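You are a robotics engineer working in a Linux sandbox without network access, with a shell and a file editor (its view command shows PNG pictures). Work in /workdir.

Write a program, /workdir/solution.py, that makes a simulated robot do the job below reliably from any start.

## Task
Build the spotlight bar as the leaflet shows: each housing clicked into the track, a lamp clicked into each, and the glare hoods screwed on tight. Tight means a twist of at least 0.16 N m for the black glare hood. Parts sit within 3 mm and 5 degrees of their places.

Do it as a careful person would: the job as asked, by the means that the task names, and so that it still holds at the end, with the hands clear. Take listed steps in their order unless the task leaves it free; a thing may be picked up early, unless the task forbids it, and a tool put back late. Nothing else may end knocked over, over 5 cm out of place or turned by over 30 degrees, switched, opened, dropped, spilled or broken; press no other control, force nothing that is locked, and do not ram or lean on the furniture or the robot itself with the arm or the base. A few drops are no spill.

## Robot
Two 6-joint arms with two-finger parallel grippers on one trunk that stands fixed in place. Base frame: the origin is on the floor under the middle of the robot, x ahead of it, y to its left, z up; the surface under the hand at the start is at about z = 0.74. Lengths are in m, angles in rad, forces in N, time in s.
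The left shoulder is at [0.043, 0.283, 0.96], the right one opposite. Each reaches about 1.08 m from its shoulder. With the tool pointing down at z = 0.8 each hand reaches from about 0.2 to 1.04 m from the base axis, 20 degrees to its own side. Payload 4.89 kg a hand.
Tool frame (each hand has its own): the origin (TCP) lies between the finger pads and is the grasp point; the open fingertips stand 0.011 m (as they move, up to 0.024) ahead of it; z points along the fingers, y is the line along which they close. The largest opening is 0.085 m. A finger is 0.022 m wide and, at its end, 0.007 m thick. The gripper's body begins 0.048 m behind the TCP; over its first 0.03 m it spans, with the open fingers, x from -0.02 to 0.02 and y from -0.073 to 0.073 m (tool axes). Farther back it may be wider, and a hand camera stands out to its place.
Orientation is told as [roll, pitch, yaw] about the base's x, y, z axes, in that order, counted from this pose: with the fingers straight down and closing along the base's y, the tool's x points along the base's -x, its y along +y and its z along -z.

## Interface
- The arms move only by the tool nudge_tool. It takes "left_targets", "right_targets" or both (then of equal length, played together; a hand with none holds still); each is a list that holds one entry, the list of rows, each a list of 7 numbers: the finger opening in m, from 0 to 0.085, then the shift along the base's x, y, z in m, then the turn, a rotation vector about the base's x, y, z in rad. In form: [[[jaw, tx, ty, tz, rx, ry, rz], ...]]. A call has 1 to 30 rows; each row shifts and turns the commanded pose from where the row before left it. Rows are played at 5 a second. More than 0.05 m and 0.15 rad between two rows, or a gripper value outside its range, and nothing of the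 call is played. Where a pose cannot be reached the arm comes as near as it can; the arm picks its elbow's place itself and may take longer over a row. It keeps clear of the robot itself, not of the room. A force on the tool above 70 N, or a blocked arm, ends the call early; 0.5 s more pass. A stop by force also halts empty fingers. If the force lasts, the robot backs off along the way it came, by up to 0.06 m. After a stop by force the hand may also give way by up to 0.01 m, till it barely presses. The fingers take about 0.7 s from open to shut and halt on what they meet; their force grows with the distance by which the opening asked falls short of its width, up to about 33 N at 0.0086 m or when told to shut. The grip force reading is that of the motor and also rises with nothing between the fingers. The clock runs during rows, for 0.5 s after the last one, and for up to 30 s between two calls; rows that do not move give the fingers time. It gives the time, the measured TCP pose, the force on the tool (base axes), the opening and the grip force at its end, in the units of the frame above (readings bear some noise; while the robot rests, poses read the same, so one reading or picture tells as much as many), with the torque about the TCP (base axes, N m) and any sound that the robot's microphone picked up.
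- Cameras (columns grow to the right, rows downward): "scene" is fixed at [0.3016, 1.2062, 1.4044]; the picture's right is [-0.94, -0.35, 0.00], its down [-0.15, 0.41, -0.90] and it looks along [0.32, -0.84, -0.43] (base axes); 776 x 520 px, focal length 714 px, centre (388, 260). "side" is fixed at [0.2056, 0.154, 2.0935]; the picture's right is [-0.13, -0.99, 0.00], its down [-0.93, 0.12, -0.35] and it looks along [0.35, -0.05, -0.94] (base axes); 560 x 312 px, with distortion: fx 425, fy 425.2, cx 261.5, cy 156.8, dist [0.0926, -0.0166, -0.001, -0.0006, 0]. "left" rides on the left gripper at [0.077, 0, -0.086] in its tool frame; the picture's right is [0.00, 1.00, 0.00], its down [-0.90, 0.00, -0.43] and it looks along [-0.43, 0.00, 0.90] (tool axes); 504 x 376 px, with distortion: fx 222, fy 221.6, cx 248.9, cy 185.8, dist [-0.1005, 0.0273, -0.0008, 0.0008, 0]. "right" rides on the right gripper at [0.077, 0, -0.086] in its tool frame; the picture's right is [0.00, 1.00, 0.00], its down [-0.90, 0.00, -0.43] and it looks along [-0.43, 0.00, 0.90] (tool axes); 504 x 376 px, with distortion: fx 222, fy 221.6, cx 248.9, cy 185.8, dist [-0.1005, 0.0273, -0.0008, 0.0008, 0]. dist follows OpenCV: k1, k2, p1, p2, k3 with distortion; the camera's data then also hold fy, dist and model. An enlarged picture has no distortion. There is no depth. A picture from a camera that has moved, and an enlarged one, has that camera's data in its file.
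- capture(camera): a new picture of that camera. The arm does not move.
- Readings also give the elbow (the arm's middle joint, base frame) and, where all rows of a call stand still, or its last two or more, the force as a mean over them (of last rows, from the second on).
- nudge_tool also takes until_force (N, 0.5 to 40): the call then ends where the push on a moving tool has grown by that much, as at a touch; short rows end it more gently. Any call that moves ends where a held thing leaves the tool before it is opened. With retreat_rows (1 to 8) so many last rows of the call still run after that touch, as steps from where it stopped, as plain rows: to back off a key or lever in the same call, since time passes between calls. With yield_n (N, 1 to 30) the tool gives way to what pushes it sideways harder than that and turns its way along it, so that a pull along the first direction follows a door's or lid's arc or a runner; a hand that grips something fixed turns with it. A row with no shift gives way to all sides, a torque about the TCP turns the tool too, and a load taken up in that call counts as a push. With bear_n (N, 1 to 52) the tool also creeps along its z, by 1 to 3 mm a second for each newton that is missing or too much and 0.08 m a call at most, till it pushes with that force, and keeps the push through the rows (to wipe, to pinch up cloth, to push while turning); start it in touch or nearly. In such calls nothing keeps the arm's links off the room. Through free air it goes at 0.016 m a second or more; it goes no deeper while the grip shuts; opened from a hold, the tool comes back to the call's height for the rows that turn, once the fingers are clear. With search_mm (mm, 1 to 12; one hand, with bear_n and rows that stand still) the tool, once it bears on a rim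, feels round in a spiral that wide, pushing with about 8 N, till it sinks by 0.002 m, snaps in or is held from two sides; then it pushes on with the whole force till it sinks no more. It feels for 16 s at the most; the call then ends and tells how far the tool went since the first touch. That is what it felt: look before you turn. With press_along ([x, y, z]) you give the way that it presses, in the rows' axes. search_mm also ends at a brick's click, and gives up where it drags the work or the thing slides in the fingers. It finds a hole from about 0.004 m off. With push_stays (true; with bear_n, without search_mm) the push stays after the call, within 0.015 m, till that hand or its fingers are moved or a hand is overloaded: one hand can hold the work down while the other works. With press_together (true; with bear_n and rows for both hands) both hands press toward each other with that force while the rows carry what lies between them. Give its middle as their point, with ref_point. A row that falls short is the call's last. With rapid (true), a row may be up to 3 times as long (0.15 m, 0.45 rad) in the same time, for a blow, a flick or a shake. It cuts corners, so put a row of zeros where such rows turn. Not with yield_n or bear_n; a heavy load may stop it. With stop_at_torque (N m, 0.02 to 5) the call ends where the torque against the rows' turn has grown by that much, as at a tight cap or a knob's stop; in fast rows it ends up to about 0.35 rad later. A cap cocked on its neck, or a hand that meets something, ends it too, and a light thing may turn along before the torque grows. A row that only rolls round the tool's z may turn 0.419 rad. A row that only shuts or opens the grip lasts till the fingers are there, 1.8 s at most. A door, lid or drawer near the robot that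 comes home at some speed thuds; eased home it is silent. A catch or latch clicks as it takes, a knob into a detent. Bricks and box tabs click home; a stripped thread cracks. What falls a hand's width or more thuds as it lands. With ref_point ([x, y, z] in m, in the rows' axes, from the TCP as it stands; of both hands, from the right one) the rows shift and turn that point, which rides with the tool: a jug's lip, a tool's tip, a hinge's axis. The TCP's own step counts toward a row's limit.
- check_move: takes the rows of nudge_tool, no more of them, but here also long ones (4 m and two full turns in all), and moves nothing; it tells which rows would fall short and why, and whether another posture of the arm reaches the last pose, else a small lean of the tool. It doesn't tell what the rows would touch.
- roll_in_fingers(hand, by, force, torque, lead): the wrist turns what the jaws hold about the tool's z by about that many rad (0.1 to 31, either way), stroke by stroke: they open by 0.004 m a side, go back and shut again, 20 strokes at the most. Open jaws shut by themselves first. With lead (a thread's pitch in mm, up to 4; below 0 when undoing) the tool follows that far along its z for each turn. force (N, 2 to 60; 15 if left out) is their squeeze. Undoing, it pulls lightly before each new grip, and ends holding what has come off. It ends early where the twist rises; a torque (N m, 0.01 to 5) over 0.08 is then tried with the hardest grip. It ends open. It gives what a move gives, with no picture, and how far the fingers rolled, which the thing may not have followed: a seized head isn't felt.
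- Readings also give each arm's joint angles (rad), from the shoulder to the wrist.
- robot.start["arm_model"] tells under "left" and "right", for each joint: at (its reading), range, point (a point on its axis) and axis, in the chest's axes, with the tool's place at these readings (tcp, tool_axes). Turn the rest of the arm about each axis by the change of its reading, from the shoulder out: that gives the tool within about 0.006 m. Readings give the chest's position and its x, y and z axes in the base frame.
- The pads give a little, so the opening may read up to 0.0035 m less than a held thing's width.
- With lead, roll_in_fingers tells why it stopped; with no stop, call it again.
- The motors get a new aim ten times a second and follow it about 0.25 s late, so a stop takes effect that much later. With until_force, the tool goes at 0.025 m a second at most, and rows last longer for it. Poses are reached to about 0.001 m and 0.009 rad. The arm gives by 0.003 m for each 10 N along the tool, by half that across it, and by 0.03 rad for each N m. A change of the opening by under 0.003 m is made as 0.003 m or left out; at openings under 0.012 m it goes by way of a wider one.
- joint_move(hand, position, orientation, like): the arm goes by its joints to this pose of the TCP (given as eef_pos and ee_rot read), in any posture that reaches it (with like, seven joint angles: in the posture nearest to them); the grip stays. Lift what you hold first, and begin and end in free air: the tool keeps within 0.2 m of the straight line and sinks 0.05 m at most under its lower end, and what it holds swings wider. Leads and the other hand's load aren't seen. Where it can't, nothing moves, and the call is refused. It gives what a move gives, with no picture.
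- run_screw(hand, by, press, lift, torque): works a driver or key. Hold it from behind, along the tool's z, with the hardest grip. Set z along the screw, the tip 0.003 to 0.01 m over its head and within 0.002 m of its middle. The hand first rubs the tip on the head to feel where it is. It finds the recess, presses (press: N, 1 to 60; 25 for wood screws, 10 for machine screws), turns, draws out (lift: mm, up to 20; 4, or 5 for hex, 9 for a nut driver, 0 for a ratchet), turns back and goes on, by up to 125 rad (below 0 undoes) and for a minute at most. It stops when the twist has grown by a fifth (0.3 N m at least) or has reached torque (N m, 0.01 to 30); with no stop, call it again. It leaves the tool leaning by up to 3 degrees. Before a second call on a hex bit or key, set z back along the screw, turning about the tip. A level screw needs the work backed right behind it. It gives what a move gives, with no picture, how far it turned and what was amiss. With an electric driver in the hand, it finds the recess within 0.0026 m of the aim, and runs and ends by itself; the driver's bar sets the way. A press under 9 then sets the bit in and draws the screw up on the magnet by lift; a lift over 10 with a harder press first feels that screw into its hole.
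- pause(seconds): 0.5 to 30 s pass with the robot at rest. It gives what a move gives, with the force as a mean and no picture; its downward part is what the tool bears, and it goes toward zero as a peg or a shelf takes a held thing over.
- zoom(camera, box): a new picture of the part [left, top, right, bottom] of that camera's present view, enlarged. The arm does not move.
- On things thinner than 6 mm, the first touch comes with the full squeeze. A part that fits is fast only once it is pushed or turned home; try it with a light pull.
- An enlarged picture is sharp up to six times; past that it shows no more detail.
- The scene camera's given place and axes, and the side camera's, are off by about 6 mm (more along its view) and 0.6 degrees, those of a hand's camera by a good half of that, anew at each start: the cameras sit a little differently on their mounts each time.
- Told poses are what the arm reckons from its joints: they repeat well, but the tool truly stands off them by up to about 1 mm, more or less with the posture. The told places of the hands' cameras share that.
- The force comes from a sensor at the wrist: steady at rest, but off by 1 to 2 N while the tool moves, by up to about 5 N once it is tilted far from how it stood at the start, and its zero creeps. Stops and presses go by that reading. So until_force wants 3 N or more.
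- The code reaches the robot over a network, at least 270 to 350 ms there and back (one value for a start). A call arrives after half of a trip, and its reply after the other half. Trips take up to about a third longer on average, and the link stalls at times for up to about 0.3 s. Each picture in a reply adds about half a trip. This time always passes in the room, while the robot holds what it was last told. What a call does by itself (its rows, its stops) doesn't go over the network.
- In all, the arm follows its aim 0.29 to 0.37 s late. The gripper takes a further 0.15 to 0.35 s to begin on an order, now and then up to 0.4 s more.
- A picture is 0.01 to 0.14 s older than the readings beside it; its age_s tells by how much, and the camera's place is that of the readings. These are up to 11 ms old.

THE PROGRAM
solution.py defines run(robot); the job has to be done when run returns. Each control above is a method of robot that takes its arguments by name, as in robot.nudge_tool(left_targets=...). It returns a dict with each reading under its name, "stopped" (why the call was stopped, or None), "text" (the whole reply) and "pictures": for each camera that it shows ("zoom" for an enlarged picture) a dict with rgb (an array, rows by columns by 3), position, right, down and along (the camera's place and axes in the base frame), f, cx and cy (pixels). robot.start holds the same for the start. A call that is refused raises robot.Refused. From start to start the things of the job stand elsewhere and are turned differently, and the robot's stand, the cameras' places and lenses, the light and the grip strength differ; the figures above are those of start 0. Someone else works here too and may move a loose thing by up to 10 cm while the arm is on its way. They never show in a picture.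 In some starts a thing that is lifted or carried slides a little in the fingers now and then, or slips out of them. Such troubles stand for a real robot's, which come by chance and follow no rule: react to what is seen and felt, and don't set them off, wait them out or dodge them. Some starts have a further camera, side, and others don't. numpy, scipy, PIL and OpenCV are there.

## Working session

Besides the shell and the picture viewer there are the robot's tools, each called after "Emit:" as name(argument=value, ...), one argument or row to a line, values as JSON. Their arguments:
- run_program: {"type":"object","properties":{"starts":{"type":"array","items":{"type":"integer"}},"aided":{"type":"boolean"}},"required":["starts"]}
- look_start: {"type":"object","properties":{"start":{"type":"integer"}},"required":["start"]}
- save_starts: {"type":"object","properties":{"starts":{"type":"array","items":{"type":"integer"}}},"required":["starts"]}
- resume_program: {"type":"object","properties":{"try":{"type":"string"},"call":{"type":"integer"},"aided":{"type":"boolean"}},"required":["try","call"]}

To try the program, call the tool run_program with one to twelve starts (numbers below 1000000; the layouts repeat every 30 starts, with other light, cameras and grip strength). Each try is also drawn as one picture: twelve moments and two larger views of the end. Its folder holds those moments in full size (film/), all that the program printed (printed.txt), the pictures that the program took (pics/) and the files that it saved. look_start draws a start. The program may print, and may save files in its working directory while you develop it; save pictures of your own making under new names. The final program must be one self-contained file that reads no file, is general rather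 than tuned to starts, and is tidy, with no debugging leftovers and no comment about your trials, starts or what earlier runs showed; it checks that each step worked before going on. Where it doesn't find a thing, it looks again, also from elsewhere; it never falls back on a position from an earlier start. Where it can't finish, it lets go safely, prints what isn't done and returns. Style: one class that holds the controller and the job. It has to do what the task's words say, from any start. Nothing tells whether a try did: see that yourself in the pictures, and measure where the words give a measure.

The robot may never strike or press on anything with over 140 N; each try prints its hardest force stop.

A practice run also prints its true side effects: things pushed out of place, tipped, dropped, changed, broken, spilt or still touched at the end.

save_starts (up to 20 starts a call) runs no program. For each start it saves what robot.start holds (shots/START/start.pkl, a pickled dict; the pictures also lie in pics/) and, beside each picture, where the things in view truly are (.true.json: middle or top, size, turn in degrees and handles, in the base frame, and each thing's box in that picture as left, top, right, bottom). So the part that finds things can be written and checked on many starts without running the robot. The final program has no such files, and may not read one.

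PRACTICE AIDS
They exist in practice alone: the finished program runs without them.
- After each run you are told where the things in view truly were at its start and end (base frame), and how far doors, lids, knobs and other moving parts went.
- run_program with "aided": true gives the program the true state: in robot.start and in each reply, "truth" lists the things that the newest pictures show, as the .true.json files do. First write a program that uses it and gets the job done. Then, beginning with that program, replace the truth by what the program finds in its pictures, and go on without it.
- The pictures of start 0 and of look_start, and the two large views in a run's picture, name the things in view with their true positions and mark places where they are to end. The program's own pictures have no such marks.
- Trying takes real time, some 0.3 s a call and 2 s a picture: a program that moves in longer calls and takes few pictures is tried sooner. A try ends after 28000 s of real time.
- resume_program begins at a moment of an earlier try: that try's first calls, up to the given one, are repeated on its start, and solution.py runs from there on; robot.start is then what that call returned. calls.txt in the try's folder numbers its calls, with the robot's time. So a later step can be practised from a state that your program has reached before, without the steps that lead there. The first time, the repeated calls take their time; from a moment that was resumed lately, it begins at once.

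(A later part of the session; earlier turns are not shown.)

```bash
cd /workdir; cat src/g_job.py
```

```text
    # ------------------------------------------------------------------ handling a part

    def go(self, hand, goal):
        if not self.travel(hand, goal):
            raise Trouble("the arm didn't get there")

    def settle(self, hand, goal, tip=np.zeros(3)):
        """Brings the tool to a pose, with care for where this point of it comes to stand."""
        if not self.slide(hand, goal, until_force=8):
            raise Trouble("the hand met something")
        for _ in range(2):
            off = carry(goal, tip) - carry(self.tool(hand), tip)
            if np.linalg.norm(off[:2]) > 0.0007:
                self.slide(hand, shifted(self.tool(hand), 0.8 * off))

    def lower(self, hand, by, force):
        """Goes straight down until it touches; tells whether it did."""
        self.slide(hand, shifted(self.tool(hand), -Z * by), 0.004, until_force=force)
        return bool(self.now["stopped"])

    def shut_on(self, hand, thing):
        """Shuts the fingers on a thing; tells whether they got it."""
        self.set_jaw(hand, 2 * thing.shape.radius - 0.011)
        return self.is_holding(hand, thing)

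    def check_neighbours(self, view):
        """Makes sure that the loose things in plain view are still where they were."""
        for thing in self.loose(*STEPS):
            if np.linalg.norm(centre(thing) - view.tool[:3, 3]) < 0.22:
                match = self.match(thing, view, 0.001, self.things)
                if match and len(match.good) > 40 and self.best_views(thing, [view]) and self.sight(thing, view) < 0.5:
                    raise Trouble(f"a {thing.kind} isn't where it was")

    def stripes(self, hood, view):
        """How plainly (0 to 1) a view shows the ribs that run round a hood's threaded end."""
        to_camera = inverse(self.camera(view)) @ hood.pose
        eye = inverse(to_camera)[:3, 3]
        angles = np.arctan2(eye[1], eye[0]) + np.linspace(-0.9, 0.9, 180)
        ring = hood.shape.radius * np.c_[np.cos(angles), np.sin(angles), 0 * angles]
        grid = self.pixels(view, carry(to_camera, ring + np.linspace(0.009, 0.016, 15)[:, None, None] * Z))
        brightness = np.log(view.image.mean(2) + 5)
        shades = cv2.remap(brightness, *np.float32(grid).transpose(2, 0, 1), cv2.INTER_LINEAR).mean(0)
        shades = np.clip(shades - ndimage.median_filter(shades, 35), -0.05, 0.05)
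        return min(200 * abs(np.mean(shades * np.hanning(180) * np.exp(1j * RIBS * angles))), 1)

    def ribs(self, hood, view, hiding):
        """The evidence that a hood's ribs are where they are due: their stripes and the step in its outline."""
        if not (match := self.match(hood, view, 0.002, hiding)):
            return 0.0
        heights = carry(inverse(hood.pose), match.points)[:, 2]
        offsets = match.offsets / np.linalg.norm(match.gradient, axis=1) / MM
        ribbed, plain = (offsets[np.abs(heights - middle) < 0.008] for middle in (0.013, 0.035))
        if min(len(ribbed), len(plain)) < 4:
            return 0.0
        return self.stripes(hood, view) + min(np.median(ribbed) - np.median(plain), 0)

    def find_threaded_end(self, hand, hood):
        """Finds out by its ribs which way a hood points; tells whether that is as it was thought."""
        view, others, options = self.look(hand, centre(hood), 0.05), self.others(hood), []
        up = hood.pose[2, :3]
        turns = [up * np.pi / 2 * quarters for quarters in range(4)] if abs(up[2]) < 0.3 else [0 * X, np.pi * X]
        for probe in [Thing("hood", tipped(hood, vector)) for vector in turns]:
            share = self.fit([probe], [view], self.resting_slack(probe, 0.006), (8, 5, 3, 2, 1), others)
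            options.append((-2 * share - self.ribs(probe, view, others) - 0.2 * (not options), probe.pose))
        start, hood.pose = hood.pose, self.cheapest(options)[1]
        return start[:3, 2] @ hood.pose[:3, 2] > 0.7

    def pick(self, thing, hand, lean, pose, opening):
        """Takes a thing up; tells whether it did, which it doesn't if a close look calls for another grip."""
        self.attempt, self.jaw[hand], self.sounds = (hand, pose), opening, ""
        self.make_way(hand)
        for _ in range(3):
            self.go(hand, shifted(pose, Z * HOVER))
            view, planned = self.look(hand), pose
            in_doubt = thing.kind == "hood" and ("hood" in self.slipped or thing.pose[2, 2] < 0.9)
            if in_doubt and thing.troubles < 2 and not self.find_threaded_end(hand, thing):
                thing.troubles += 1
                return False
            if self.sight(thing, view) < LIKELY:
                self.forget(thing)
                raise Trouble(f"the {thing.kind} isn't where it was")
            pose = min(self.grips(thing, lean, SLANTS), key=lambda option: angle_between(option, planned), default=None)
            if pose is None or np.linalg.norm(pose[:3, 3] - planned[:3, 3]) < 0.006:
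                break
        self.check_neighbours(view)
        if pose is None or not self.has_room(hand, pose, [thing]):
            self.failed.append(self.attempt)
            return False
        self.settle(hand, shifted(pose, Z * 0.05))
        if self.lower(hand, self.tool(hand)[2, 3] - pose[2, 3], 5):
            raise Trouble(f"the fingers met something on their way to the {thing.kind}")
        if not self.shut_on(hand, thing):
            self.forget(thing)
            raise Trouble(f"the fingers didn't get the {thing.kind}")
        thing.in_hand = inverse(self.tool(hand)) @ thing.pose
        thing.in_hand[1, 3] -= carry(thing.in_hand, Z * thing.shape.grip)[1]
        self.things.remove(thing)
        self.held[hand] = thing
        thing.troubles = 0
        if not self.rise(hand, HOVER):
            raise Trouble(f"the {thing.kind} didn't come up")
        return True

    def measure_load(self, hand, view, hiding=()):
        """Finds how the part sits in the fingers now; it is taken to have slid only if the picture says so."""
        thing, axes = self.held[hand], view.tool[:3, :3]
        expected, axis = view.tool @ thing.in_hand, axes @ thing.in_hand[:3, 2]
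        probe = Thing(thing.kind, expected)
        probe.in_hand, probe.shape = thing.in_hand, HELD_SHAPES[thing.kind]
        pivot, best = carry(expected, Z * thing.shape.grip), (0.0, expected)
        guesses = [(0.001, 0.006, 0, 0, 0.06)] + [(0.004, 0.05, sag, swing, 0.03 * (swing == 0)) for swing in
                                                  (0, -0.25, 0.25, -0.55, 0.55) for sag in (0.002, 0.01, 0.019)]
        for slip, tilt, sag, swing, bonus in guesses:
            spin, slack = turn(axes[:, 1] * swing), np.zeros((6, 6))
            probe.pose = frame(pivot - spin @ pivot + sag * axes[:, 2], spin) @ expected
            slack[:3, :3] = axes * [slip, 0.0008, slip]
            slack[3:, 3:] = np.c_[tilt * axes[:, 1], 0.12 * spin @ axis, 0.008 * np.cross(spin @ axis, axes[:, 1])]
            share = self.fit([probe], [view], slack, (10, 7, 4, 2.5, 1.5, 1, 0.7)[2 * (sag == 0):], hiding)
            best = max(best, (share + bonus, probe.pose), key=lambda entry: entry[0])
            if best[0] > 0.97:
                break
        if best[0] < FOUND:
            raise Trouble(f"the {thing.kind} isn't in the fingers as it was")
        thing.pose, thing.in_hand = best[1], inverse(view.tool) @ best[1]

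    def look_at_load(self, hand, also=()):
        """An enlarged picture of the held part's telling edges, and of these places."""
        thing = self.held[hand]
        places = carry(self.tool(hand) @ thing.in_hand, HELD_SHAPES[thing.kind].edges[:, :3])
        return self.look(hand, np.vstack([places, *also]), 0.012)

    def let_go(self, hand):
        """Opens the fingers and takes the hand up and away."""
        thing = self.held[hand]
        thing.pose, thing.in_hand, thing.troubles, self.held[hand] = self.tool(hand) @ thing.in_hand, None, 0, None
        self.set_jaw(hand, 2 * thing.shape.radius + 0.014)
        self.things.append(thing)
        self.rise(hand, HOVER)

    def set_down(self, hand, seats):
        """Sets the held part down at a free spot, if it can be where it is easy to take up again."""
        thing = self.held[hand]
        found = (self.best_set_down(hand, thing, thing.in_hand, seats)
                 or self.best_set_down(hand, thing, thing.in_hand, ()))
        if not found:
            raise Trouble(f"there is no place to set the {thing.kind} down")
        self.attempt = hand, found[1]
        self.go(hand, shifted(found[1], Z * HOVER))
        self.lower(hand, HOVER + 0.006, 5)
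        self.let_go(hand)
        thing.pose = self.rested(thing.shape, thing.pose)

    def push_free(self, things):
        """Pushes the first of these things that can be pushed to where it has more room; tells whether one could."""
        thing, push = next(((thing, push) for thing in things if (push := self.best_push(thing))), (None, None))
        if push:
            hand, pose, way = push
            self.attempt, self.jaw[hand] = (hand, pose), SHUT
            self.make_way(hand)
            self.go(hand, shifted(pose, Z * HOVER))
            self.rest(hand)
            if not self.lower(hand, self.tool(hand)[2, 3] - pose[2, 3], 5):
                self.slide(hand, shifted(pose, way), 0.004, until_force=6)
                self.slide(hand, shifted(self.tool(hand), -0.1 * way))
            self.forget(thing)
        return bool(push)

    # ------------------------------------------------------------------ building a part in

    def sight_bar(self, view, sideways):
        start = self.track.pose
        reaches = (10, 6, 4, 2.5, 1.5, 1, 0.7) if sideways > 0.003 else (2.5, 1.5, 1, 0.7)
        if self.fit(self.built(), [view], (sideways, 0.0003, 0.001, 4 * sideways), reaches, self.things) < 0.55:
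            self.put(self.track, start)
            raise Trouble("the track isn't where it was")

    def aim(self, hand, seat):
        """The tool's pose, nearest to its present one, that holds the part in its seat."""
        thing, tool = self.held[hand], self.tool(hand)
        home = self.home(thing.kind, seat)
        across = (inverse(home) @ tool @ thing.in_hand)[:3, 0]
        spin = np.arctan2(across[1], across[0])
        return spun(home, np.pi * np.round(spin / np.pi) if thing.kind == "housing" else spin) @ inverse(thing.in_hand)

    def height_left(self, hand, seat):
        """How far the held part stands above its home."""
        thing = self.held[hand]
        return (inverse(self.home(thing.kind, seat)) @ self.tool(hand) @ thing.in_hand)[2, 3]

    def is_in(self, hand, seat):
        return self.height_left(hand, seat) < self.held[hand].shape.catch + 0.0027 or self.has_clicked()

    def enter(self, hand, seat):
        """Lines the held part up with its seat and lowers it in, as far as it goes without force."""
        thing = self.held[hand]
        shape = thing.shape
        mouth = carry(self.home(thing.kind, seat), [(s * (shape.radius + 0.012), 0, shape.entry) for s in (-1, 1)])
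        for offset in ((0, 0), (0, 0), (0, 1), (0, -1), (1, 0), (-1, 0)):
            self.go(hand, shifted(self.aim(hand, seat), Z * (shape.entry + HOVER)))
            self.measure_load(hand, self.look_at_load(hand))
            self.sight_bar(self.look(hand), 0.006)
            self.sight_bar(self.look(hand, mouth, 0.025), 0.001)
            goal = self.aim(hand, seat)
            if not self.has_room(hand, goal, self.seats[seat]):
                return False
            aside = self.track.pose[:3, :2] @ offset * 0.0015
            self.settle(hand, shifted(goal, Z * (shape.entry + 0.004) + aside), thing.in_hand[:3, 3])
            self.lower(hand, shape.entry + 0.006, 6)
            if not self.is_in(hand, seat) and self.height_left(hand, seat) < shape.entry - 0.001:
                self.lower(hand, self.height_left(hand, seat) + 0.004, 14)
            if self.is_in(hand, seat):
                return True
            self.rise(hand, shape.entry + 0.02 - self.height_left(hand, seat), 0.008)
        raise Trouble(f"the {thing.kind} doesn't go into its seat")

    def press_home(self, hand):
        """Presses down until a click is heard; tells whether it was."""
        for force in (28, 40):
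            if not self.has_clicked():
                self.rest(hand, 7, bear_n=force, press_along=[0, 0, -1])
        return self.has_clicked()

    def build_in(self, hand, seats):
        """Puts the held part into one of these seats; a housing or a lamp is clicked in."""
        thing = self.held[hand]
        if thing.troubles > 1:
            self.set_down(hand, seats)
            return self.get_bearings()
        placing = self.best_placing(hand, thing, thing.in_hand, seats)
        if not placing:
            return self.set_down(hand, seats)
        _, pose, seat = placing
        self.attempt = hand, pose
        self.make_way(hand)
        self.go(hand, shifted(pose, Z * (thing.shape.entry + HOVER)))
        if not self.enter(hand, seat):
            return self.set_down(hand, seats)
        clicked = thing.kind != "hood" and self.press_home(hand)
        self.let_go(hand)
        self.seats[seat].append(thing)
        thing.pose = self.on_seat(thing.kind, seat)
        if clicked:
            self.note_fast(seat)

    def note_fast(self, seat):
        thing = self.seats[seat][-1]
        thing.pose = self.home(thing.kind, seat)
        self.fast.add(thing)
        self.sounds = ""

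    def come_over(self, hand, pose, opening):
        """Brings the empty hand over a pose at the bar and sights the bar; returns the pose as it now asks it."""
        local = inverse(self.track.pose) @ pose
        self.attempt, self.jaw[hand] = (hand, pose), opening
        self.make_way(hand)
        self.go(hand, shifted(pose, Z * HOVER))
        self.sight_bar(self.look(hand), 0.006)
        return self.track.pose @ local

    def push_in(self, seat):
        """Pushes a part that lies in its seat home by its rim. If it lies flush and doesn't click
        under the hardest push, it has clicked already."""
        thing, opening = self.seats[seat][-1], 0.028
        rim = thing.pose @ frame(Z * thing.shape.length)
        poses = [(10 * lean, spun(rim, spin) @ frame(rotation=turn(Y * lean) @ turn(Z * np.pi) @ DOWN)
                  @ frame(-Z * fingertip(opening))) for lean in (0, 0.2) for spin in np.arange(12) * np.pi / 6]
        plan = self.cheapest((extra + cost, hand, pose) for hand in HANDS for extra, pose in poses
                             if (cost := self.stance(hand, pose, opening, self.seats[seat])) is not None)
        if not plan:
            raise Trouble(f"no hand can push the {thing.kind} in")
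        hand, self.sounds = plan[1], ""
        pose = self.come_over(hand, plan[2], opening)
        self.settle(hand, shifted(pose, Z * 0.02))
        touched = self.lower(hand, 0.026, 5)
        flush = self.tool(hand)[2, 3] < pose[2, 3] + 0.001
        is_home = touched and (self.press_home(hand) or flush)
        self.rise(hand, HOVER)
        if not is_home:
            self.seats[seat].pop()
            raise Trouble(f"the {thing.kind} doesn't click in")
        self.note_fast(seat)

    # ------------------------------------------------------------------ screwing a hood on

    def swing(self, hand, seat):
        """The widest arc through which the hand can turn a hood clockwise, and the tool's pose at its start."""
        options, step = [], 2 * np.pi / 21
        for _, lean in LEANS[0]:
            poses = [spun(self.home("hood", seat), -step * i) @ self.grip(PARTS["hood"], lean) for i in range(21)]
            costs = 2 * [self.stance(hand, pose, HOOD_OPEN, self.seats[seat]) for pose in poses]
            for first, pose in enumerate(poses):
                run = list(itertools.takewhile(lambda cost: cost is not None, costs[first:first + 16]))
                if len(run) > 4:
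                    options.append((8 * lean - step * len(run) + 0.5 * max(run), step * (len(run) - 1), hand, pose))
            if options and self.cheapest(options)[0] < -2:
                break
        return self.cheapest(options) or (None,)

    def twist(self, hand, axis):
        """The torque on the tool about an upright axis, as the mean of a few readings at rest."""
        readings = []
        for _ in range(3):
            self.rest(hand, 1)
            lever = self.tool(hand)[:3, 3] - axis
            readings.append(self.now[hand + "_torque"][2] + np.cross(lever, self.force(hand))[2])
        return np.mean(readings)

    def roll(self, hand, axis, angle, sink=0.0, **options):
        """Turns the tool clockwise about an upright axis while it sinks; tells whether it ran without a stop."""
        count, start = int(np.ceil(abs(angle) / 0.145)), self.tool(hand)
        poses = [frame(axis - Z * sink * share, turn(-Z * angle * share)) @ frame(-axis) @ start
                 for share in np.arange(count + 1) / count]
        return self.play(hand, self.steps(poses + poses[-1:] * min(3, 30 - count)), **options)

    def grip_hood(self, hand, hood):
        if not self.shut_on(hand, hood):
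            raise Trouble("the fingers didn't get the hood")

    def draw_tight(self, hand, hood):
        """Turns a hood on in small steps until its twist is high enough and lets go; tells whether it got so.
        The sensor's zero shifts with the pose, so the twist is counted from readings with open fingers."""
        axis = hood.pose[:3, 3]
        zero = twist = self.twist(hand, axis)
        self.grip_hood(hand, hood)
        for count in range(10):
            self.roll(hand, axis, 0.05, 0.0003)
            twist = self.twist(hand, axis)
            if twist - zero > TIGHT or count > 0 and twist - zero < 0.07:
                break
        self.set_jaw(hand, HOOD_OPEN)
        return twist - self.twist(hand, axis) > 0.85 * TIGHT

    def tighten(self, seat):
        """Screws the hood that lies on a seat's thread down, stroke by stroke, until it is tight."""
        hood = self.seats[seat][-1]
        plan = self.cheapest(self.swing(hand, seat) for hand in HANDS)
        if not plan:
            raise Trouble("no hand can turn the hood")
        _, arc, hand, start = plan
        start = shifted(self.come_over(hand, start, HOOD_OPEN), Z * 0.002)
        axis, stroke = hood.pose[:3, 3], arc - 0.5
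        self.settle(hand, shifted(start, Z * 0.04))
        if self.lower(hand, self.tool(hand)[2, 3] - start[2, 3], 5):
            raise Trouble("the fingers met something on their way to the hood")
        while hood not in self.fast and hood.turned < 2 * THREAD:
            self.settle(hand, start)
            self.grip_hood(hand, hood)
            self.rise(hand, -0.001)
            ran_free = self.roll(hand, axis, stroke, stroke * LEAD, stop_at_torque=0.08)
            self.set_jaw(hand, HOOD_OPEN)
            tight = not ran_free and self.draw_tight(hand, hood)
            rolled = wrap(turn_vector(start[:3, :3] @ self.tool(hand)[:3, :3].T)[2] - arc / 2) + arc / 2
            if tight and hood.turned + rolled < 0.5 * THREAD:
                self.grip_hood(hand, hood)
                self.roll(hand, axis, -min(rolled, 4.3), -rolled * LEAD)
                raise Trouble("the hood jams before it is down")
            hood.turned += max(rolled, 0.5)
            if tight:
                self.note_fast(seat)
            else:
                self.roll(hand, axis, -min(rolled, 4.3))
        self.rise(hand, HOVER)
        if hood not in self.fast:
            self.seats[seat].pop().turned = 0.0
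            raise Trouble("the hood doesn't get tight")

    # ------------------------------------------------------------------ the job

    def next_move(self, kind, seats):
        """Builds one more part of a kind in, or brings one into a better place for that."""
        things = self.loose(kind)
        plans = [(*plan, thing) for thing in things if (plan := self.direct(thing, seats))]
        direct = bool(plans)
        plans = plans or itertools.islice(((*plan, thing) for thing in things if (plan := self.relay(thing, seats))), 1)
        plan = self.cheapest(plans)
        if not plan:
            places = [*map(centre, things), *(self.home(kind, seat)[:3, 3] for seat in seats if things)]
            near = [thing for thing in self.loose(*STEPS) if thing not in things
                    and any(np.linalg.norm((place - centre(thing))[:2]) < 0.11 for place in places)]
            if not self.push_free(things + sorted(near, key=self.room_round)):
                for thing in things:
                    self.forget(thing)
            raise Trouble(f"no {kind} could be taken")
        _, hand, lean, pose, opening, thing = plan
        if self.pick(thing, hand, lean, pose, opening):
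            (self.build_in if direct else self.set_down)(hand, seats)

    def next_step(self):
        """Does the next thing that the leaflet asks for; tells whether there was one."""
        for level, kind in enumerate(STEPS):
            for seat, parts in enumerate(self.seats):
                if len(parts) == level + 1 and parts[-1] not in self.fast:
                    (self.tighten if kind == "hood" else self.push_in)(seat)
                    return True
            if seats := self.open_seats(kind):
                if hand := next((hand for hand in HANDS if self.held[hand]), None):
                    self.build_in(hand, seats)
                else:
                    self.next_move(kind, seats)
                return True
        return False

    def get_clear(self):
        """Takes the hands up from whatever they are at; only a part that is well held comes along."""
        for hand in HANDS:
            if not self.held[hand] and self.now[hand + "_finger_force"] > 5:
                self.set_jaw(hand, min(WIDE, self.width(hand) + 0.014))
            if self.tool(hand)[2, 3] < self.table + 0.19:
                self.rise(hand, HOVER)

    def get_bearings(self):
        """Finds everything; the first time, the cameras are calibrated on the track too."""
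        views = self.look_round()
        if not self.bar_known:
            raise Trouble("the track isn't to be seen")
        if todo := [hand for hand in HANDS[::-1] if hand not in self.calibrated]:
            self.calibrated.update(hand for hand in todo if self.calibrate(hand))
            self.take_stock(views)

    def note_trouble(self, trouble):
        print(f"Looking again, since {trouble}.")
        self.failed += [self.attempt] if self.attempt else []
        self.attempt = None
        for load in filter(None, self.held.values()):
            load.troubles += 1

    def leave(self):
        """Puts down what the hands still hold, takes them clear and prints what isn't done."""
        for hand in HANDS:
            with contextlib.suppress(Trouble, self.robot.Refused):
                if self.held[hand]:
                    self.set_down(hand, ())
            with contextlib.suppress(Trouble, self.robot.Refused):
                if self.held[hand]:
                    self.lower(hand, self.tool(hand)[2, 3] - self.table - 0.02, 5)
                    self.let_go(hand)
                self.get_clear()
                self.travel(hand, PARKED[hand])
        for kind in STEPS:
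            if count := 3 - sum(thing.kind == kind for thing in self.fast):
                print(f"Not done: {count} of the 3 {kind}s not {'screwed on' if kind == 'hood' else 'clicked in'}.")

    def work(self):
        setbacks = []
        while setbacks.count(len(self.fast)) < PATIENCE:
            try:
                self.get_clear()
                if not any(self.held.values()):
                    self.get_bearings()
                for _ in range(30):
                    if not self.next_step():
                        return self.leave()
                raise Trouble("the work doesn't get on")
            except (Trouble, self.robot.Refused, ValueError) as trouble:
                self.note_trouble(trouble)
                setbacks.append(len(self.fast))
        self.leave()


def run(robot):
    SpotlightBar(robot).work()
```

```bash
cd /workdir; cat src/f_plan.py
```

```text
    # ------------------------------------------------------------------ planning

    @staticmethod
    def grip(shape, lean):
        """The tool's pose on a part, in the part's frame, when it leans so far toward its camera's side."""
        rotation = turn(Y * lean) @ turn(Z * np.pi) @ DOWN
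        below = (shape.bite * np.cos(lean) + 0.011 * abs(np.sin(lean))) * (abs(lean) < 1.2)
        height = min(max(shape.grip, shape.floor + below), shape.length + 0.002)
        return frame(Z * height - rotation[:, 2] * (fingertip(2 * shape.radius) - shape.bite), rotation)

    def grips(self, thing, lean, slants=(0,)):
        """The tool's poses that take a thing as it rests with that lean, the fingers so far off the level."""
        up, radius = thing.pose[2, :3], thing.shape.radius
        if abs(up[2]) > 0.95:
            spins = np.arange(0, 12, 3 if thing.kind == "housing" else 1) * np.pi / 6
        else:
            spins = np.arctan2(up[1], up[0]) + np.add.outer(slants, [0, np.pi]).ravel()
        poses = [spun(thing.pose, spin) @ self.grip(thing.shape, lean) for spin in spins]
        tips = [(x, y * (radius + 0.016), fingertip(2 * radius)) for x in (-0.011, 0.011) for y in (-1, 1)]
        return [shifted(pose, Z * max(0, self.table + 0.0035 - carry(pose, tips)[:, 2].min()))
                for pose in poses if pose[2, 2] < -0.55]

    def placings(self, thing, in_hand, seat):
        """The tool's poses that hold a part in a seat; none while something else lies in its way there."""
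        home = self.home(thing.kind, seat)
        swept = np.vstack([surface(Thing(thing.kind, home)) + Z * lift for lift in (0, 0.015, 0.03, 0.045)])
        if self.gap(as_balls(swept), [thing, *self.built()]) < 0.004:
            return []
        spins = (0, np.pi) if thing.kind == "housing" else np.arange(12) * np.pi / 6
        return [spun(home, spin) @ inverse(in_hand) for spin in spins]

    def stance(self, hand, pose, opening, ignore=(), hover=HOVER):
        """What it costs to come straight down to a pose, or None if the arm can't or there is no room."""
        joints = self.solve(hand, pose)
        above = joints if joints is None else self.solve(hand, shifted(pose, Z * hover), joints)
        if above is None:
            return None
        room = min(self.clearance(hand, shifted(pose, Z * hover * t), joints + t * (above - joints), opening, ignore)
                   for t in (0, 0.15, 0.5, 1))
        if room < 0.002:
            return None
        failures = sum(np.linalg.norm(pose[:3, 3] - tried[:3, 3]) < 0.015 and angle_between(pose, tried) < 0.1
                       for other, tried in self.failed if other == hand)
        return (2 * failures + max(0, 0.012 - room) * 300 + max(0, 0.7 - min(joints[2], above[2])) * 3
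                + 0.1 * abs(joints[5]) + max(0, abs(joints[5]) - 2.6) * 3 + max(0, abs(np.cos(joints[4])) - 0.75) * 5)

    def has_room(self, hand, pose, ignore):
        """A last check, less strict than the planning, of a pose that lies just below the hand."""
        joints, opening = self.solve(hand, pose, self.joints(hand), spare=0.04), max(self.jaw[hand], self.width(hand))
        return joints is not None and self.clearance(hand, pose, joints, opening, ignore) > -0.0005

    @staticmethod
    def cheapest(options):
        """The option (cost first) that costs least, or None."""
        return min((option for option in options if option[0] is not None), key=lambda option: option[0], default=None)

    def best_grip(self, hand, thing, poses):
        """The cost, the tool's pose and the opening of the best of these grips."""
        widths = 2 * thing.shape.radius + np.array([0.018, 0.009])
        return self.cheapest((cost + extra, pose, opening) for pose in poses for opening, extra in zip(widths, (0, 1))
                             if (cost := self.stance(hand, pose, opening, [thing])) is not None)

    def best_placing(self, hand, thing, in_hand, seats):
        """The cost, the tool's pose and the seat of the best way to build in a part that is held so."""
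        opening, hover = 2 * thing.shape.radius + 0.014, thing.shape.entry + HOVER
        return self.cheapest((self.stance(hand, pose, opening, [thing, *self.seats[seat]], hover), pose, seat)
                             for seat in seats for pose in self.placings(thing, in_hand, seat) if pose[2, 2] < -0.4)

    def direct(self, thing, seats):
        """The cost, hand, lean, tool's pose and opening of the best grip by which a part can be built in at once."""
        options = []
        for extra, lean in LEANS[bool(thing.kind == "housing" or thing.pose[2, 2] < 0.9)]:
            if options and self.cheapest(options)[0] < extra + 1:
                break
            for hand in HANDS:
                poses = self.grips(thing, lean)
                for poses in [[pose] for pose in poses] if thing.kind == "housing" else [poses]:
                    grip = self.best_grip(hand, thing, poses)
                    placing = grip and self.best_placing(hand, thing, inverse(grip[1]) @ thing.pose, seats)
                    if placing:
                        options.append((extra + grip[0] + placing[0], hand, lean, *grip[1:]))
        return self.cheapest(options)

    def free_spots(self, thing):
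        """Places on the table with room round them, those near the thing and in easy reach first."""
        spots = MAP[40:190:14, 60:360:14].reshape(-1, 2)
        points = np.c_[spots, np.full(len(spots), self.table + 0.02)]
        room = np.min([distance(other, points) for other in self.others(thing)], 0)
        cost = (np.linalg.norm(spots - centre(thing)[:2], axis=1) + np.linalg.norm(spots - EASY_REACH, axis=1)
                + 10 * np.maximum(0, 0.11 - room))
        return [spots[i] for i in np.argsort(cost) if room[i] > thing.shape.span + 0.012][:12]

    def rested(self, shape, pose):
        """The pose in which a part comes to rest once it is let go on the table."""
        axis, middle = pose[:3, 2], carry(pose, shape.middle) - Z * self.table
        rest = min((rest for rest, _ in shape.rests),
                   key=lambda rest: abs(rest[2, 2] - axis[2]) + abs(carry(rest, shape.middle)[2] - middle[2]))
        return frame((*middle[:2], self.table), turn(Z * np.arctan2(axis[0], -axis[1]))) @ rest

    def set_downs(self, hand, thing, in_hand, spot):
        """The costs and tool's poses of the ways to set a thing that is held so down at a spot."""
        options, shape, across = [], thing.shape, inverse(in_hand)[:3, 1]
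        lying = frame(Z * shape.radius, turn(X * np.pi / 2)) @ frame(-shape.middle)
        rests = [lying, spun(lying, np.pi)] + [frame()] * (thing.kind != "housing")
        for rest, yaw in itertools.product(rests, np.arange(8) * np.pi / 4):
            pose = spun(frame((*spot, self.table), turn(Z * yaw)) @ rest, -np.arctan2(across[1], across[0]))
            tool = pose @ inverse(in_hand)
            if tool[2, 2] < -0.55:
                tool[2, 3] += max(0, self.table - carry(pose, shape.edges[:, :3])[:, 2].min())
                options.append((self.stance(hand, tool, 2 * shape.radius + 0.014, [thing]), tool))
        return sorted((option for option in options if option[0] is not None), key=lambda option: option[0])

    def best_set_down(self, hand, thing, in_hand, seats):
        """A pose of the tool that sets a part down so that it can be built in from there."""
        start, found = thing.pose, None
        for spot in self.free_spots(thing):
            options = []
            for cost, tool in self.set_downs(hand, thing, in_hand, spot):
                thing.pose = self.rested(thing.shape, tool @ in_hand)
                if onward := self.direct(thing, seats) if seats else (0,):
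                    options.append((cost + onward[0], tool))
            thing.pose = start
            found = self.cheapest(options + [found] * bool(found))
            if found and found[0] < 3:
                break
        return found

    def relay(self, thing, seats):
        """The cost, hand, lean, tool's pose and opening of a grip by which a part can be set down better."""
        options = [(grip[0] + extra + 20 * abs(pose[2, 1]), hand, lean, *grip[1:])
                   for hand in HANDS for extra, lean in RELAY_LEANS
                   for pose in self.grips(thing, lean, SLANTS) if (grip := self.best_grip(hand, thing, [pose]))]
        return next((option for option in sorted(options, key=lambda option: option[0])[:6]
                     if self.best_set_down(option[1], thing, inverse(option[3]) @ thing.pose, seats)), None)

    def room_round(self, thing, shift=0.0):
        """How far a thing keeps from the others once it is shifted so."""
        return self.gap(as_balls(surface(thing) + shift), [thing])

    def pushes(self, thing, yaw):
        """The costs, hands and first poses of the ways to push a thing in this direction with shut fingers."""
        heading, fingers = frame(centre(thing), turn(Z * yaw)), gripper_balls(SHUT)
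        leans = 0.5 * np.array([0 * X, X, -X, Y, -Y])
        for height, lean, spin in itertools.product((-0.005, 0.003, 0.011), leans, np.arange(4) * np.pi / 2):
            rotation = turn(lean) @ turn(Z * spin) @ DOWN
            for back in np.arange(0.02, 0.09, 0.004):
                pose = heading @ frame((-back, 0, height), rotation) @ frame(-Z * fingertip(SHUT))
                if (distance(thing, carry(pose, fingers[:, :3])) - fingers[:, 3]).min() > 0.004:
                    break
            for hand in HANDS:
                costs = (self.stance(hand, shifted(pose, heading[:3, 0] * PUSH * share), SHUT, [thing] * (share > 0))
                         for share in (0, 0.3, 0.6, 1))
                costs = list(itertools.takewhile(lambda cost: cost is not None, costs))
                if len(costs) == 4:
                    yield costs[0] + 100 * height + np.linalg.norm(lean), hand, pose

    def best_push(self, thing):
        """The hand, the first pose and the way of the push that gets a thing most room; or None."""
        options, now = [], self.room_round(thing)
        for yaw in np.arange(16) * np.pi / 8:
            way = turn(Z * yaw) @ X * PUSH
            rooms = [self.room_round(thing, way * share) for share in (0.15, 0.35, 0.6, 0.95)]
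            if now > -0.008 and min(rooms) > min(now, 0) - 0.001:
                options.append((0.2 * np.linalg.norm((centre(thing) + way)[:2] - EASY_REACH) - rooms[-1], yaw, way))
        return next(((*push[1:], way) for _, yaw, way in sorted(options, key=lambda option: option[0])
                     if (push := self.cheapest(self.pushes(thing, yaw)))), None)
```

```bash
cd /workdir; ./mk.sh; cp solution.py tmp/clean_039.py; cp -r src src_ctx10a; cat src/c_motion.py
```

```text
TABLE = 0.74
PARKED = {"left": frame((0.40, 0.56, 1.08), DOWN), "right": frame((0.40, -0.56, 1.08), DOWN)}
TURNING = [0, 1, 3, 4, 5, 6]
HOVER = 0.07
HOOD_OPEN = 0.068
SHUT = 0.004
PUSH = 0.06
EASY_REACH = np.array([0.58, 0.0])
PATIENCE = 10

# Costs and leans of the tool against a part's axis: for a part that stands, for one that is to be turned
# upright, and for one that is only to be set down elsewhere.
LEANS = ([(0, 0.0), (2, 0.35), (4, 0.6)], [(0, 0.785), (1, 0.62), (2, 0.95)])
RELAY_LEANS = [(0, np.pi / 2), (0.5, -np.pi / 2), (0.5, 1.15), (1, -2.0), (1, 0.785), (1, -2.36), (1.5, 2.36), (0, 0.0)]
SLANTS = (0, -0.35, 0.35)


class Trouble(Exception):
    """A step didn't go as planned."""


class SpotlightBar:
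    """The controller and the job."""

    def __init__(self, robot):
        self.robot = robot
        self.now = dict(robot.start)
        self.arms = {hand: self.read_arm(robot.start["arm_model"][hand]) for hand in HANDS}
        self.held = dict.fromkeys(HANDS)
        self.jaw = dict.fromkeys(HANDS, WIDE)
        self.lenses = {hand: self.view(hand, robot.start["pictures"][hand]) for hand in HANDS}
        self.mount = {hand: self.read_mount(hand) for hand in HANDS}
        self.table = TABLE
        self.track = Thing("track", frame())
        self.bar_known = False
        self.things = [self.track]
        self.seats = [[], [], []]
        self.fast = set()
        self.calibrated = set()
        self.last_seen, self.slipped = {}, set()
        self.random = np.random.default_rng(0)
        self.attempt, self.failed = None, []
        self.sounds = ""

    # ------------------------------------------------------------------ the things

    def known(self, kind):
        return [thing for thing in self.things if thing.kind == kind]

    def built(self):
        """The track and what is built into it."""
        return [self.track, *itertools.chain(*self.seats)]

    def loose(self, *kinds):
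        return [thing for thing in self.things if thing.kind in kinds and thing not in self.built()]

    def missing(self, kind):
        in_hands = [load for load in self.held.values() if load and load.kind == kind]
        return (3 if kind in STEPS else 1) - len(self.known(kind) + in_hands)

    def others(self, thing):
        return [other for other in self.things if other not in self.group(thing)]

    def group(self, thing):
        """What moves along with a thing."""
        return self.built() if thing is self.track else [thing]

    def put(self, thing, pose):
        """Notes a thing's new pose."""
        change = pose @ inverse(thing.pose)
        for member in self.group(thing):
            member.pose = straightened(change @ member.pose)

    def forget(self, thing):
        """Strikes a thing off the known ones and notes where to begin looking for it."""
        self.things.remove(thing)
        self.last_seen[thing.kind] = centre(thing)[:2]

    def home(self, kind, seat):
        """The pose that a part is to have in a seat."""
        return self.track.pose @ frame(((seat - 1) * SEAT_PITCH * MM, 0, PARTS[kind].home))

    def on_seat(self, kind, seat):
        """The pose of a part that lies loose in a seat."""
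        return shifted(self.home(kind, seat), Z * PARTS[kind].catch)

    def open_seats(self, kind):
        """The seats that are ready for a part of this kind."""
        return [seat for seat, parts in enumerate(self.seats)
                if len(parts) == STEPS.index(kind) and self.fast.issuperset(parts)]

    # ------------------------------------------------------------------ the arms

    def read_arm(self, model):
        chest = frame(self.now["chest position"], np.transpose(self.now["chest axes"]))
        at, limits, points, axes = (np.array(model[key])[TURNING] for key in ("at", "range", "point", "axis"))
        tool = frame(model["tcp"], Rotation.from_matrix(np.transpose(model["tool_axes"])).as_matrix())
        return SimpleNamespace(at=at, limits=limits, points=carry(chest, points),
                               axes=unit(axes) @ chest[:3, :3].T, tool=chest @ tool)

    def read_mount(self, hand):
        """The camera's pose in the tool's frame, as told."""
        picture = self.now["pictures"][hand]
        axes = Rotation.from_matrix(np.transpose([picture["right"], picture["down"], picture["along"]]))
        return inverse(self.tool(hand)) @ frame(picture["position"], axes.as_matrix())

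    def tool(self, hand):
        rotation = Rotation.from_euler("xyz", self.now[hand + "_ee_rot"]).as_matrix() @ DOWN
        return frame(self.now[hand + "_eef_pos"], rotation)

    def joints(self, hand):
        return np.array(self.now[hand + "_joint angles"])[TURNING]

    def force(self, hand):
        return np.array(self.now[hand + "_contact_force"])

    def width(self, hand):
        return self.now[hand + "_width"]

    def is_holding(self, hand, thing):
        return abs(self.width(hand) - 2 * thing.shape.radius + 0.001) < 0.003

    def chain(self, hand, joints):
        """The joints' places and axes and the tool's pose at these angles."""
        arm, rotation, shift = self.arms[hand], np.eye(3), np.zeros(3)
        points, axes = np.empty((6, 3)), np.empty((6, 3))
        for i, angle in enumerate(joints - arm.at):
            points[i], axes[i] = rotation @ arm.points[i] + shift, rotation @ arm.axes[i]
            rotation = rotation @ turn(arm.axes[i] * angle)
            shift = points[i] - rotation @ arm.points[i]
        return points, axes, frame(shift, rotation) @ arm.tool

    def solve(self, hand, goal, near=None, spare=0.1):
        """Joint angles for a pose of the tool (going on from `near`), or None if it is out of reach."""
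        arm = self.arms[hand]
        joints = np.array(arm.at if near is None else near)
        for _ in range(30):
            points, axes, tool = self.chain(hand, joints)
            lean = np.cross(tool[:3, 2], goal[:3, 2])
            across = turn(lean) @ tool[:3, 0]
            roll = np.arctan2(np.cross(across, goal[:3, 0]) @ goal[:3, 2], across @ goal[:3, 0])
            error = np.concatenate([goal[:3, 3] - tool[:3, 3], 0.3 * lean])
            if np.abs(error).max() < 3e-4 and abs(roll) < 3e-3:
                break
            jacobian = np.hstack([np.cross(axes, tool[:3, 3] - points), 0.3 * axes]).T
            step = np.linalg.solve(jacobian.T @ jacobian + 2e-4 * np.eye(6), jacobian.T @ error)
            joints += step * min(1, 0.5 / max(np.abs(step).max(), 1e-9))
            joints[5] += roll * np.sign(axes[5] @ tool[:3, 2])
            if joints[2] < 0.05:
                return None
        else:
            return None
        if near is None:
            joints[5] = wrap(joints[5])
        inside = (joints > arm.limits[:, 0] + spare).all() and (joints < arm.limits[:, 1] - spare).all()
        return joints if inside and joints[2] > 3.5 * spare and abs(np.cos(joints[4])) < 0.93 else None

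    def arm_balls(self, hand, joints):
        points, _, tool = self.chain(hand, joints)
        place, ahead = tool[:3, 3], tool[:3, 2]
        wrist = place - 0.242 * ahead
        links = ((points[2], points[3], 6, 0.05), (points[3], points[4], 3, 0.055),
                 (points[4] + 0.2 * (points[4] - wrist), wrist, 3, 0.055),
                 (wrist - 0.02 * ahead, place - 0.15 * ahead, 4, 0.047))
        return np.vstack([np.c_[np.linspace(a, b, count), np.full(count, radius)] for a, b, count, radius in links])

    def balls(self, hand, pose, joints, opening):
        gripper = gripper_balls(opening)
        return np.vstack([np.c_[carry(pose, gripper[:, :3]), gripper[:, 3]], self.arm_balls(hand, joints)])

    def gap(self, balls, ignore=()):
        """The least distance from these balls to the things on the table."""
        least = 0.1
        for thing in self.things:
            near = balls[np.linalg.norm(balls[:, :3] - centre(thing), axis=1) < balls[:, 3] + thing.shape.span + least]
            if len(near) and thing not in ignore:
                least = min(least, (distance(thing, near[:, :3]) - near[:, 3]).min())
        return least

    def clearance(self, hand, pose, joints, opening, ignore=()):
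        """How far the arm keeps from the things; the fingers alone may come close to the table."""
        balls = self.balls(hand, pose, joints, opening)
        above = balls[:, 2] - balls[:, 3] - self.table
        return min(self.gap(balls, ignore), (above + np.where(balls[:, 3] < 0.008, 0.02, -0.005)).min())

    def gap_between_arms(self, hand, pose, joints):
        other = self.other(hand)
        mine = self.balls(hand, pose, joints, WIDE)
        its = self.balls(other, self.tool(other), self.joints(other), WIDE)
        return (np.linalg.norm(mine[:, None, :3] - its[:, :3], axis=2) - mine[:, 3:] - its[:, 3]).min()

    @staticmethod
    def other(hand):
        return HANDS[1 - HANDS.index(hand)]

    # ------------------------------------------------------------------ moving

    def note(self, reply):
        self.now.update({key: value for key, value in reply.items() if key != "pictures"})
        self.sounds += "".join(line for line in reply["text"].splitlines() if line.startswith("heard"))
        return reply

    def has_clicked(self):
        return "snap" in self.sounds or "click" in self.sounds

    def play(self, hand, steps, **options):
        """Plays steps (shift and turn vector) in one call; tells whether it ran without a stop."""
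        rows = [[float(self.jaw[hand]), *map(float, step)] for step in steps]
        reply = self.note(self.robot.nudge_tool(**{hand + "_targets": [rows]}, **options))
        if (load := self.held[hand]) and not self.is_holding(hand, load):
            self.held[hand], self.last_seen[load.kind] = None, self.tool(hand)[:2, 3]
            self.slipped.add(load.kind)
            raise Trouble(f"the {load.kind} has slipped out of the fingers")
        return not reply["stopped"]

    def rest(self, hand, rows=3, **options):
        return self.play(hand, np.zeros((rows, 6)), **options)

    def set_jaw(self, hand, opening):
        self.jaw[hand] = opening
        self.rest(hand, 1)

    def is_at(self, hand, goal, within=0.005):
        off = inverse(goal) @ self.tool(hand)
        return np.linalg.norm(off[:3, 3]) < within and np.linalg.norm(turn_vector(off[:3, :3])) < 8 * within

    @staticmethod
    def steps(poses):
        return [[*(b[:3, 3] - a[:3, 3]), *turn_vector(b[:3, :3] @ a[:3, :3].T)] for a, b in zip(poses, poses[1:])]

    def follow(self, hand, poses, **options):
        """Moves the tool through poses a row apart; tells whether it got to the last one."""
        poses = list(poses) + [poses[-1]] * 2
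        for first in range(0, len(poses), 30):
            stretch = [self.tool(hand)] + poses[first:first + 30]
            if not self.play(hand, self.steps(stretch), **options) or not self.is_at(hand, stretch[-1], 0.008):
                return False
        return True

    @staticmethod
    def line(start, goal, stride=0.035, roll=0.0):
        """Poses from start to goal; the roll about the tool's z is the one nearest to `roll`."""
        lean = np.cross(start[:3, 2], goal[:3, 2])
        lean = unit(lean) * np.arctan2(np.linalg.norm(lean), start[:3, 2] @ goal[:3, 2])
        rest = (turn(lean) @ start[:3, :3]).T @ goal[:3, :3]
        roll += wrap(np.arctan2(rest[1, 0], rest[0, 0]) - roll)
        way = goal[:3, 3] - start[:3, 3]
        count = int(max(np.linalg.norm(way) / stride, np.hypot(np.linalg.norm(lean), roll) / 0.125)) + 1
        return [frame(start[:3, 3] + way * t, turn(lean * t) @ start[:3, :3] @ turn(Z * roll * t))
                for t in np.arange(1, count + 1) / count]

    def slide(self, hand, goal, stride=0.02, **options):
        return self.follow(hand, self.line(self.tool(hand), goal, stride), **options)

    def rise(self, hand, by, stride=0.02):
        return self.slide(hand, shifted(self.tool(hand), Z * by), stride)

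    def load_balls(self, hand, pose):
        """Balls that cover what the hand holds."""
        load = self.held[hand]
        shape = load.shape
        radius = 0.038 if load.kind == "housing" else shape.radius + 0.004
        places = carry(pose @ load.in_hand, np.outer([0.2, 0.5, 0.8], Z * shape.length))
        return np.c_[places, np.full(3, radius)]

    def room(self, hand, pose, joints):
        """How much room the arm and its load have at a pose on their way."""
        room = min(self.clearance(hand, pose, joints, self.width(hand)),
                   self.gap_between_arms(hand, pose, joints) - 0.03)
        if self.held[hand]:
            balls = self.load_balls(hand, pose)
            room = min(room, self.gap(balls), (balls[:, 2] - balls[:, 3]).min() - self.table - 0.015)
        return room

    def route(self, hand, stops, margin):
        """The poses of a way through these stops if it is clear by this margin and within reach, else None."""
        pose, joints, poses = self.tool(hand), self.joints(hand), []
        ends = [self.solve(hand, stop, spare=0.04) for stop in stops]
        if any(end is None for end in ends):
            return None
        needed = min(margin, self.room(hand, pose, joints), self.room(hand, stops[-1], ends[-1])) - 0.002
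        for stop, end in zip(stops, ends):
            _, axes, tool = self.chain(hand, joints)
            roll = (end[5] - joints[5]) * axes[5] @ tool[:3, 2] - (end[0] - joints[0]) * axes[0, 2]
            for pose in self.line(pose, stop, roll=roll):
                joints = self.solve(hand, pose, joints, spare=0.02)
                if joints is None or self.room(hand, pose, joints) < needed:
                    return None
                poses.append(pose)
        return poses

    def lifted(self, hand, pose, height):
        """A pose at this height over the given one, drawn in as far as the arm's reach asks; or None."""
        inward = unit((self.arms[hand].points[0] - pose[:3, 3]) * [1, 1, 0])
        poses = (shifted(pose, Z * (height - pose[2, 3]) + inward * back) for back in (0, 0.03, 0.06, 0.1, 0.15))
        if pose[2, 3] < height - 0.01:
            return next((pose for pose in poses if self.solve(hand, pose, spare=0.09) is not None), None)
        return None

    def travel(self, hand, goal):
        """Goes to a pose by a way that keeps clear of everything known, and low if the hand carries a part.
        Tells whether it got there."""
        if self.is_at(hand, goal, 0.002):
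            return True
        start = self.tool(hand)
        ways = [[]] if np.linalg.norm(goal[:3, 3] - start[:3, 3]) < 0.05 else []
        heights = self.table + np.array([0.12, 0.16, 0.22, 0.3] if self.held[hand] else [0.22, 0.16, 0.3])
        for detour, height in itertools.product(((), (0,), (1,), (0, 1), (2,)), heights):
            up = [self.lifted(hand, pose, height) for pose in (start, goal)]
            inward = [frame((0.55, 0.7 * pose[1, 3] + 0.3 * PARKED[hand][1, 3], height + 0.03), rotation)
                      for pose, rotation in ((start, start[:3, :3]), (goal, goal[:3, :3]), (start, DOWN))]
            ways.append([stop for stop in (up[0], *(inward[i] for i in detour), up[1]) if stop is not None])
        for margin, way in itertools.product((0.025, 0.007), ways):
            if poses := self.route(hand, way + [goal], margin):
                return self.follow(hand, poses)
        return False

    def make_way(self, hand):
        """Takes the other hand out of this one's way."""
        other = self.other(hand)
        return self.travel(other, PARKED[other])
```

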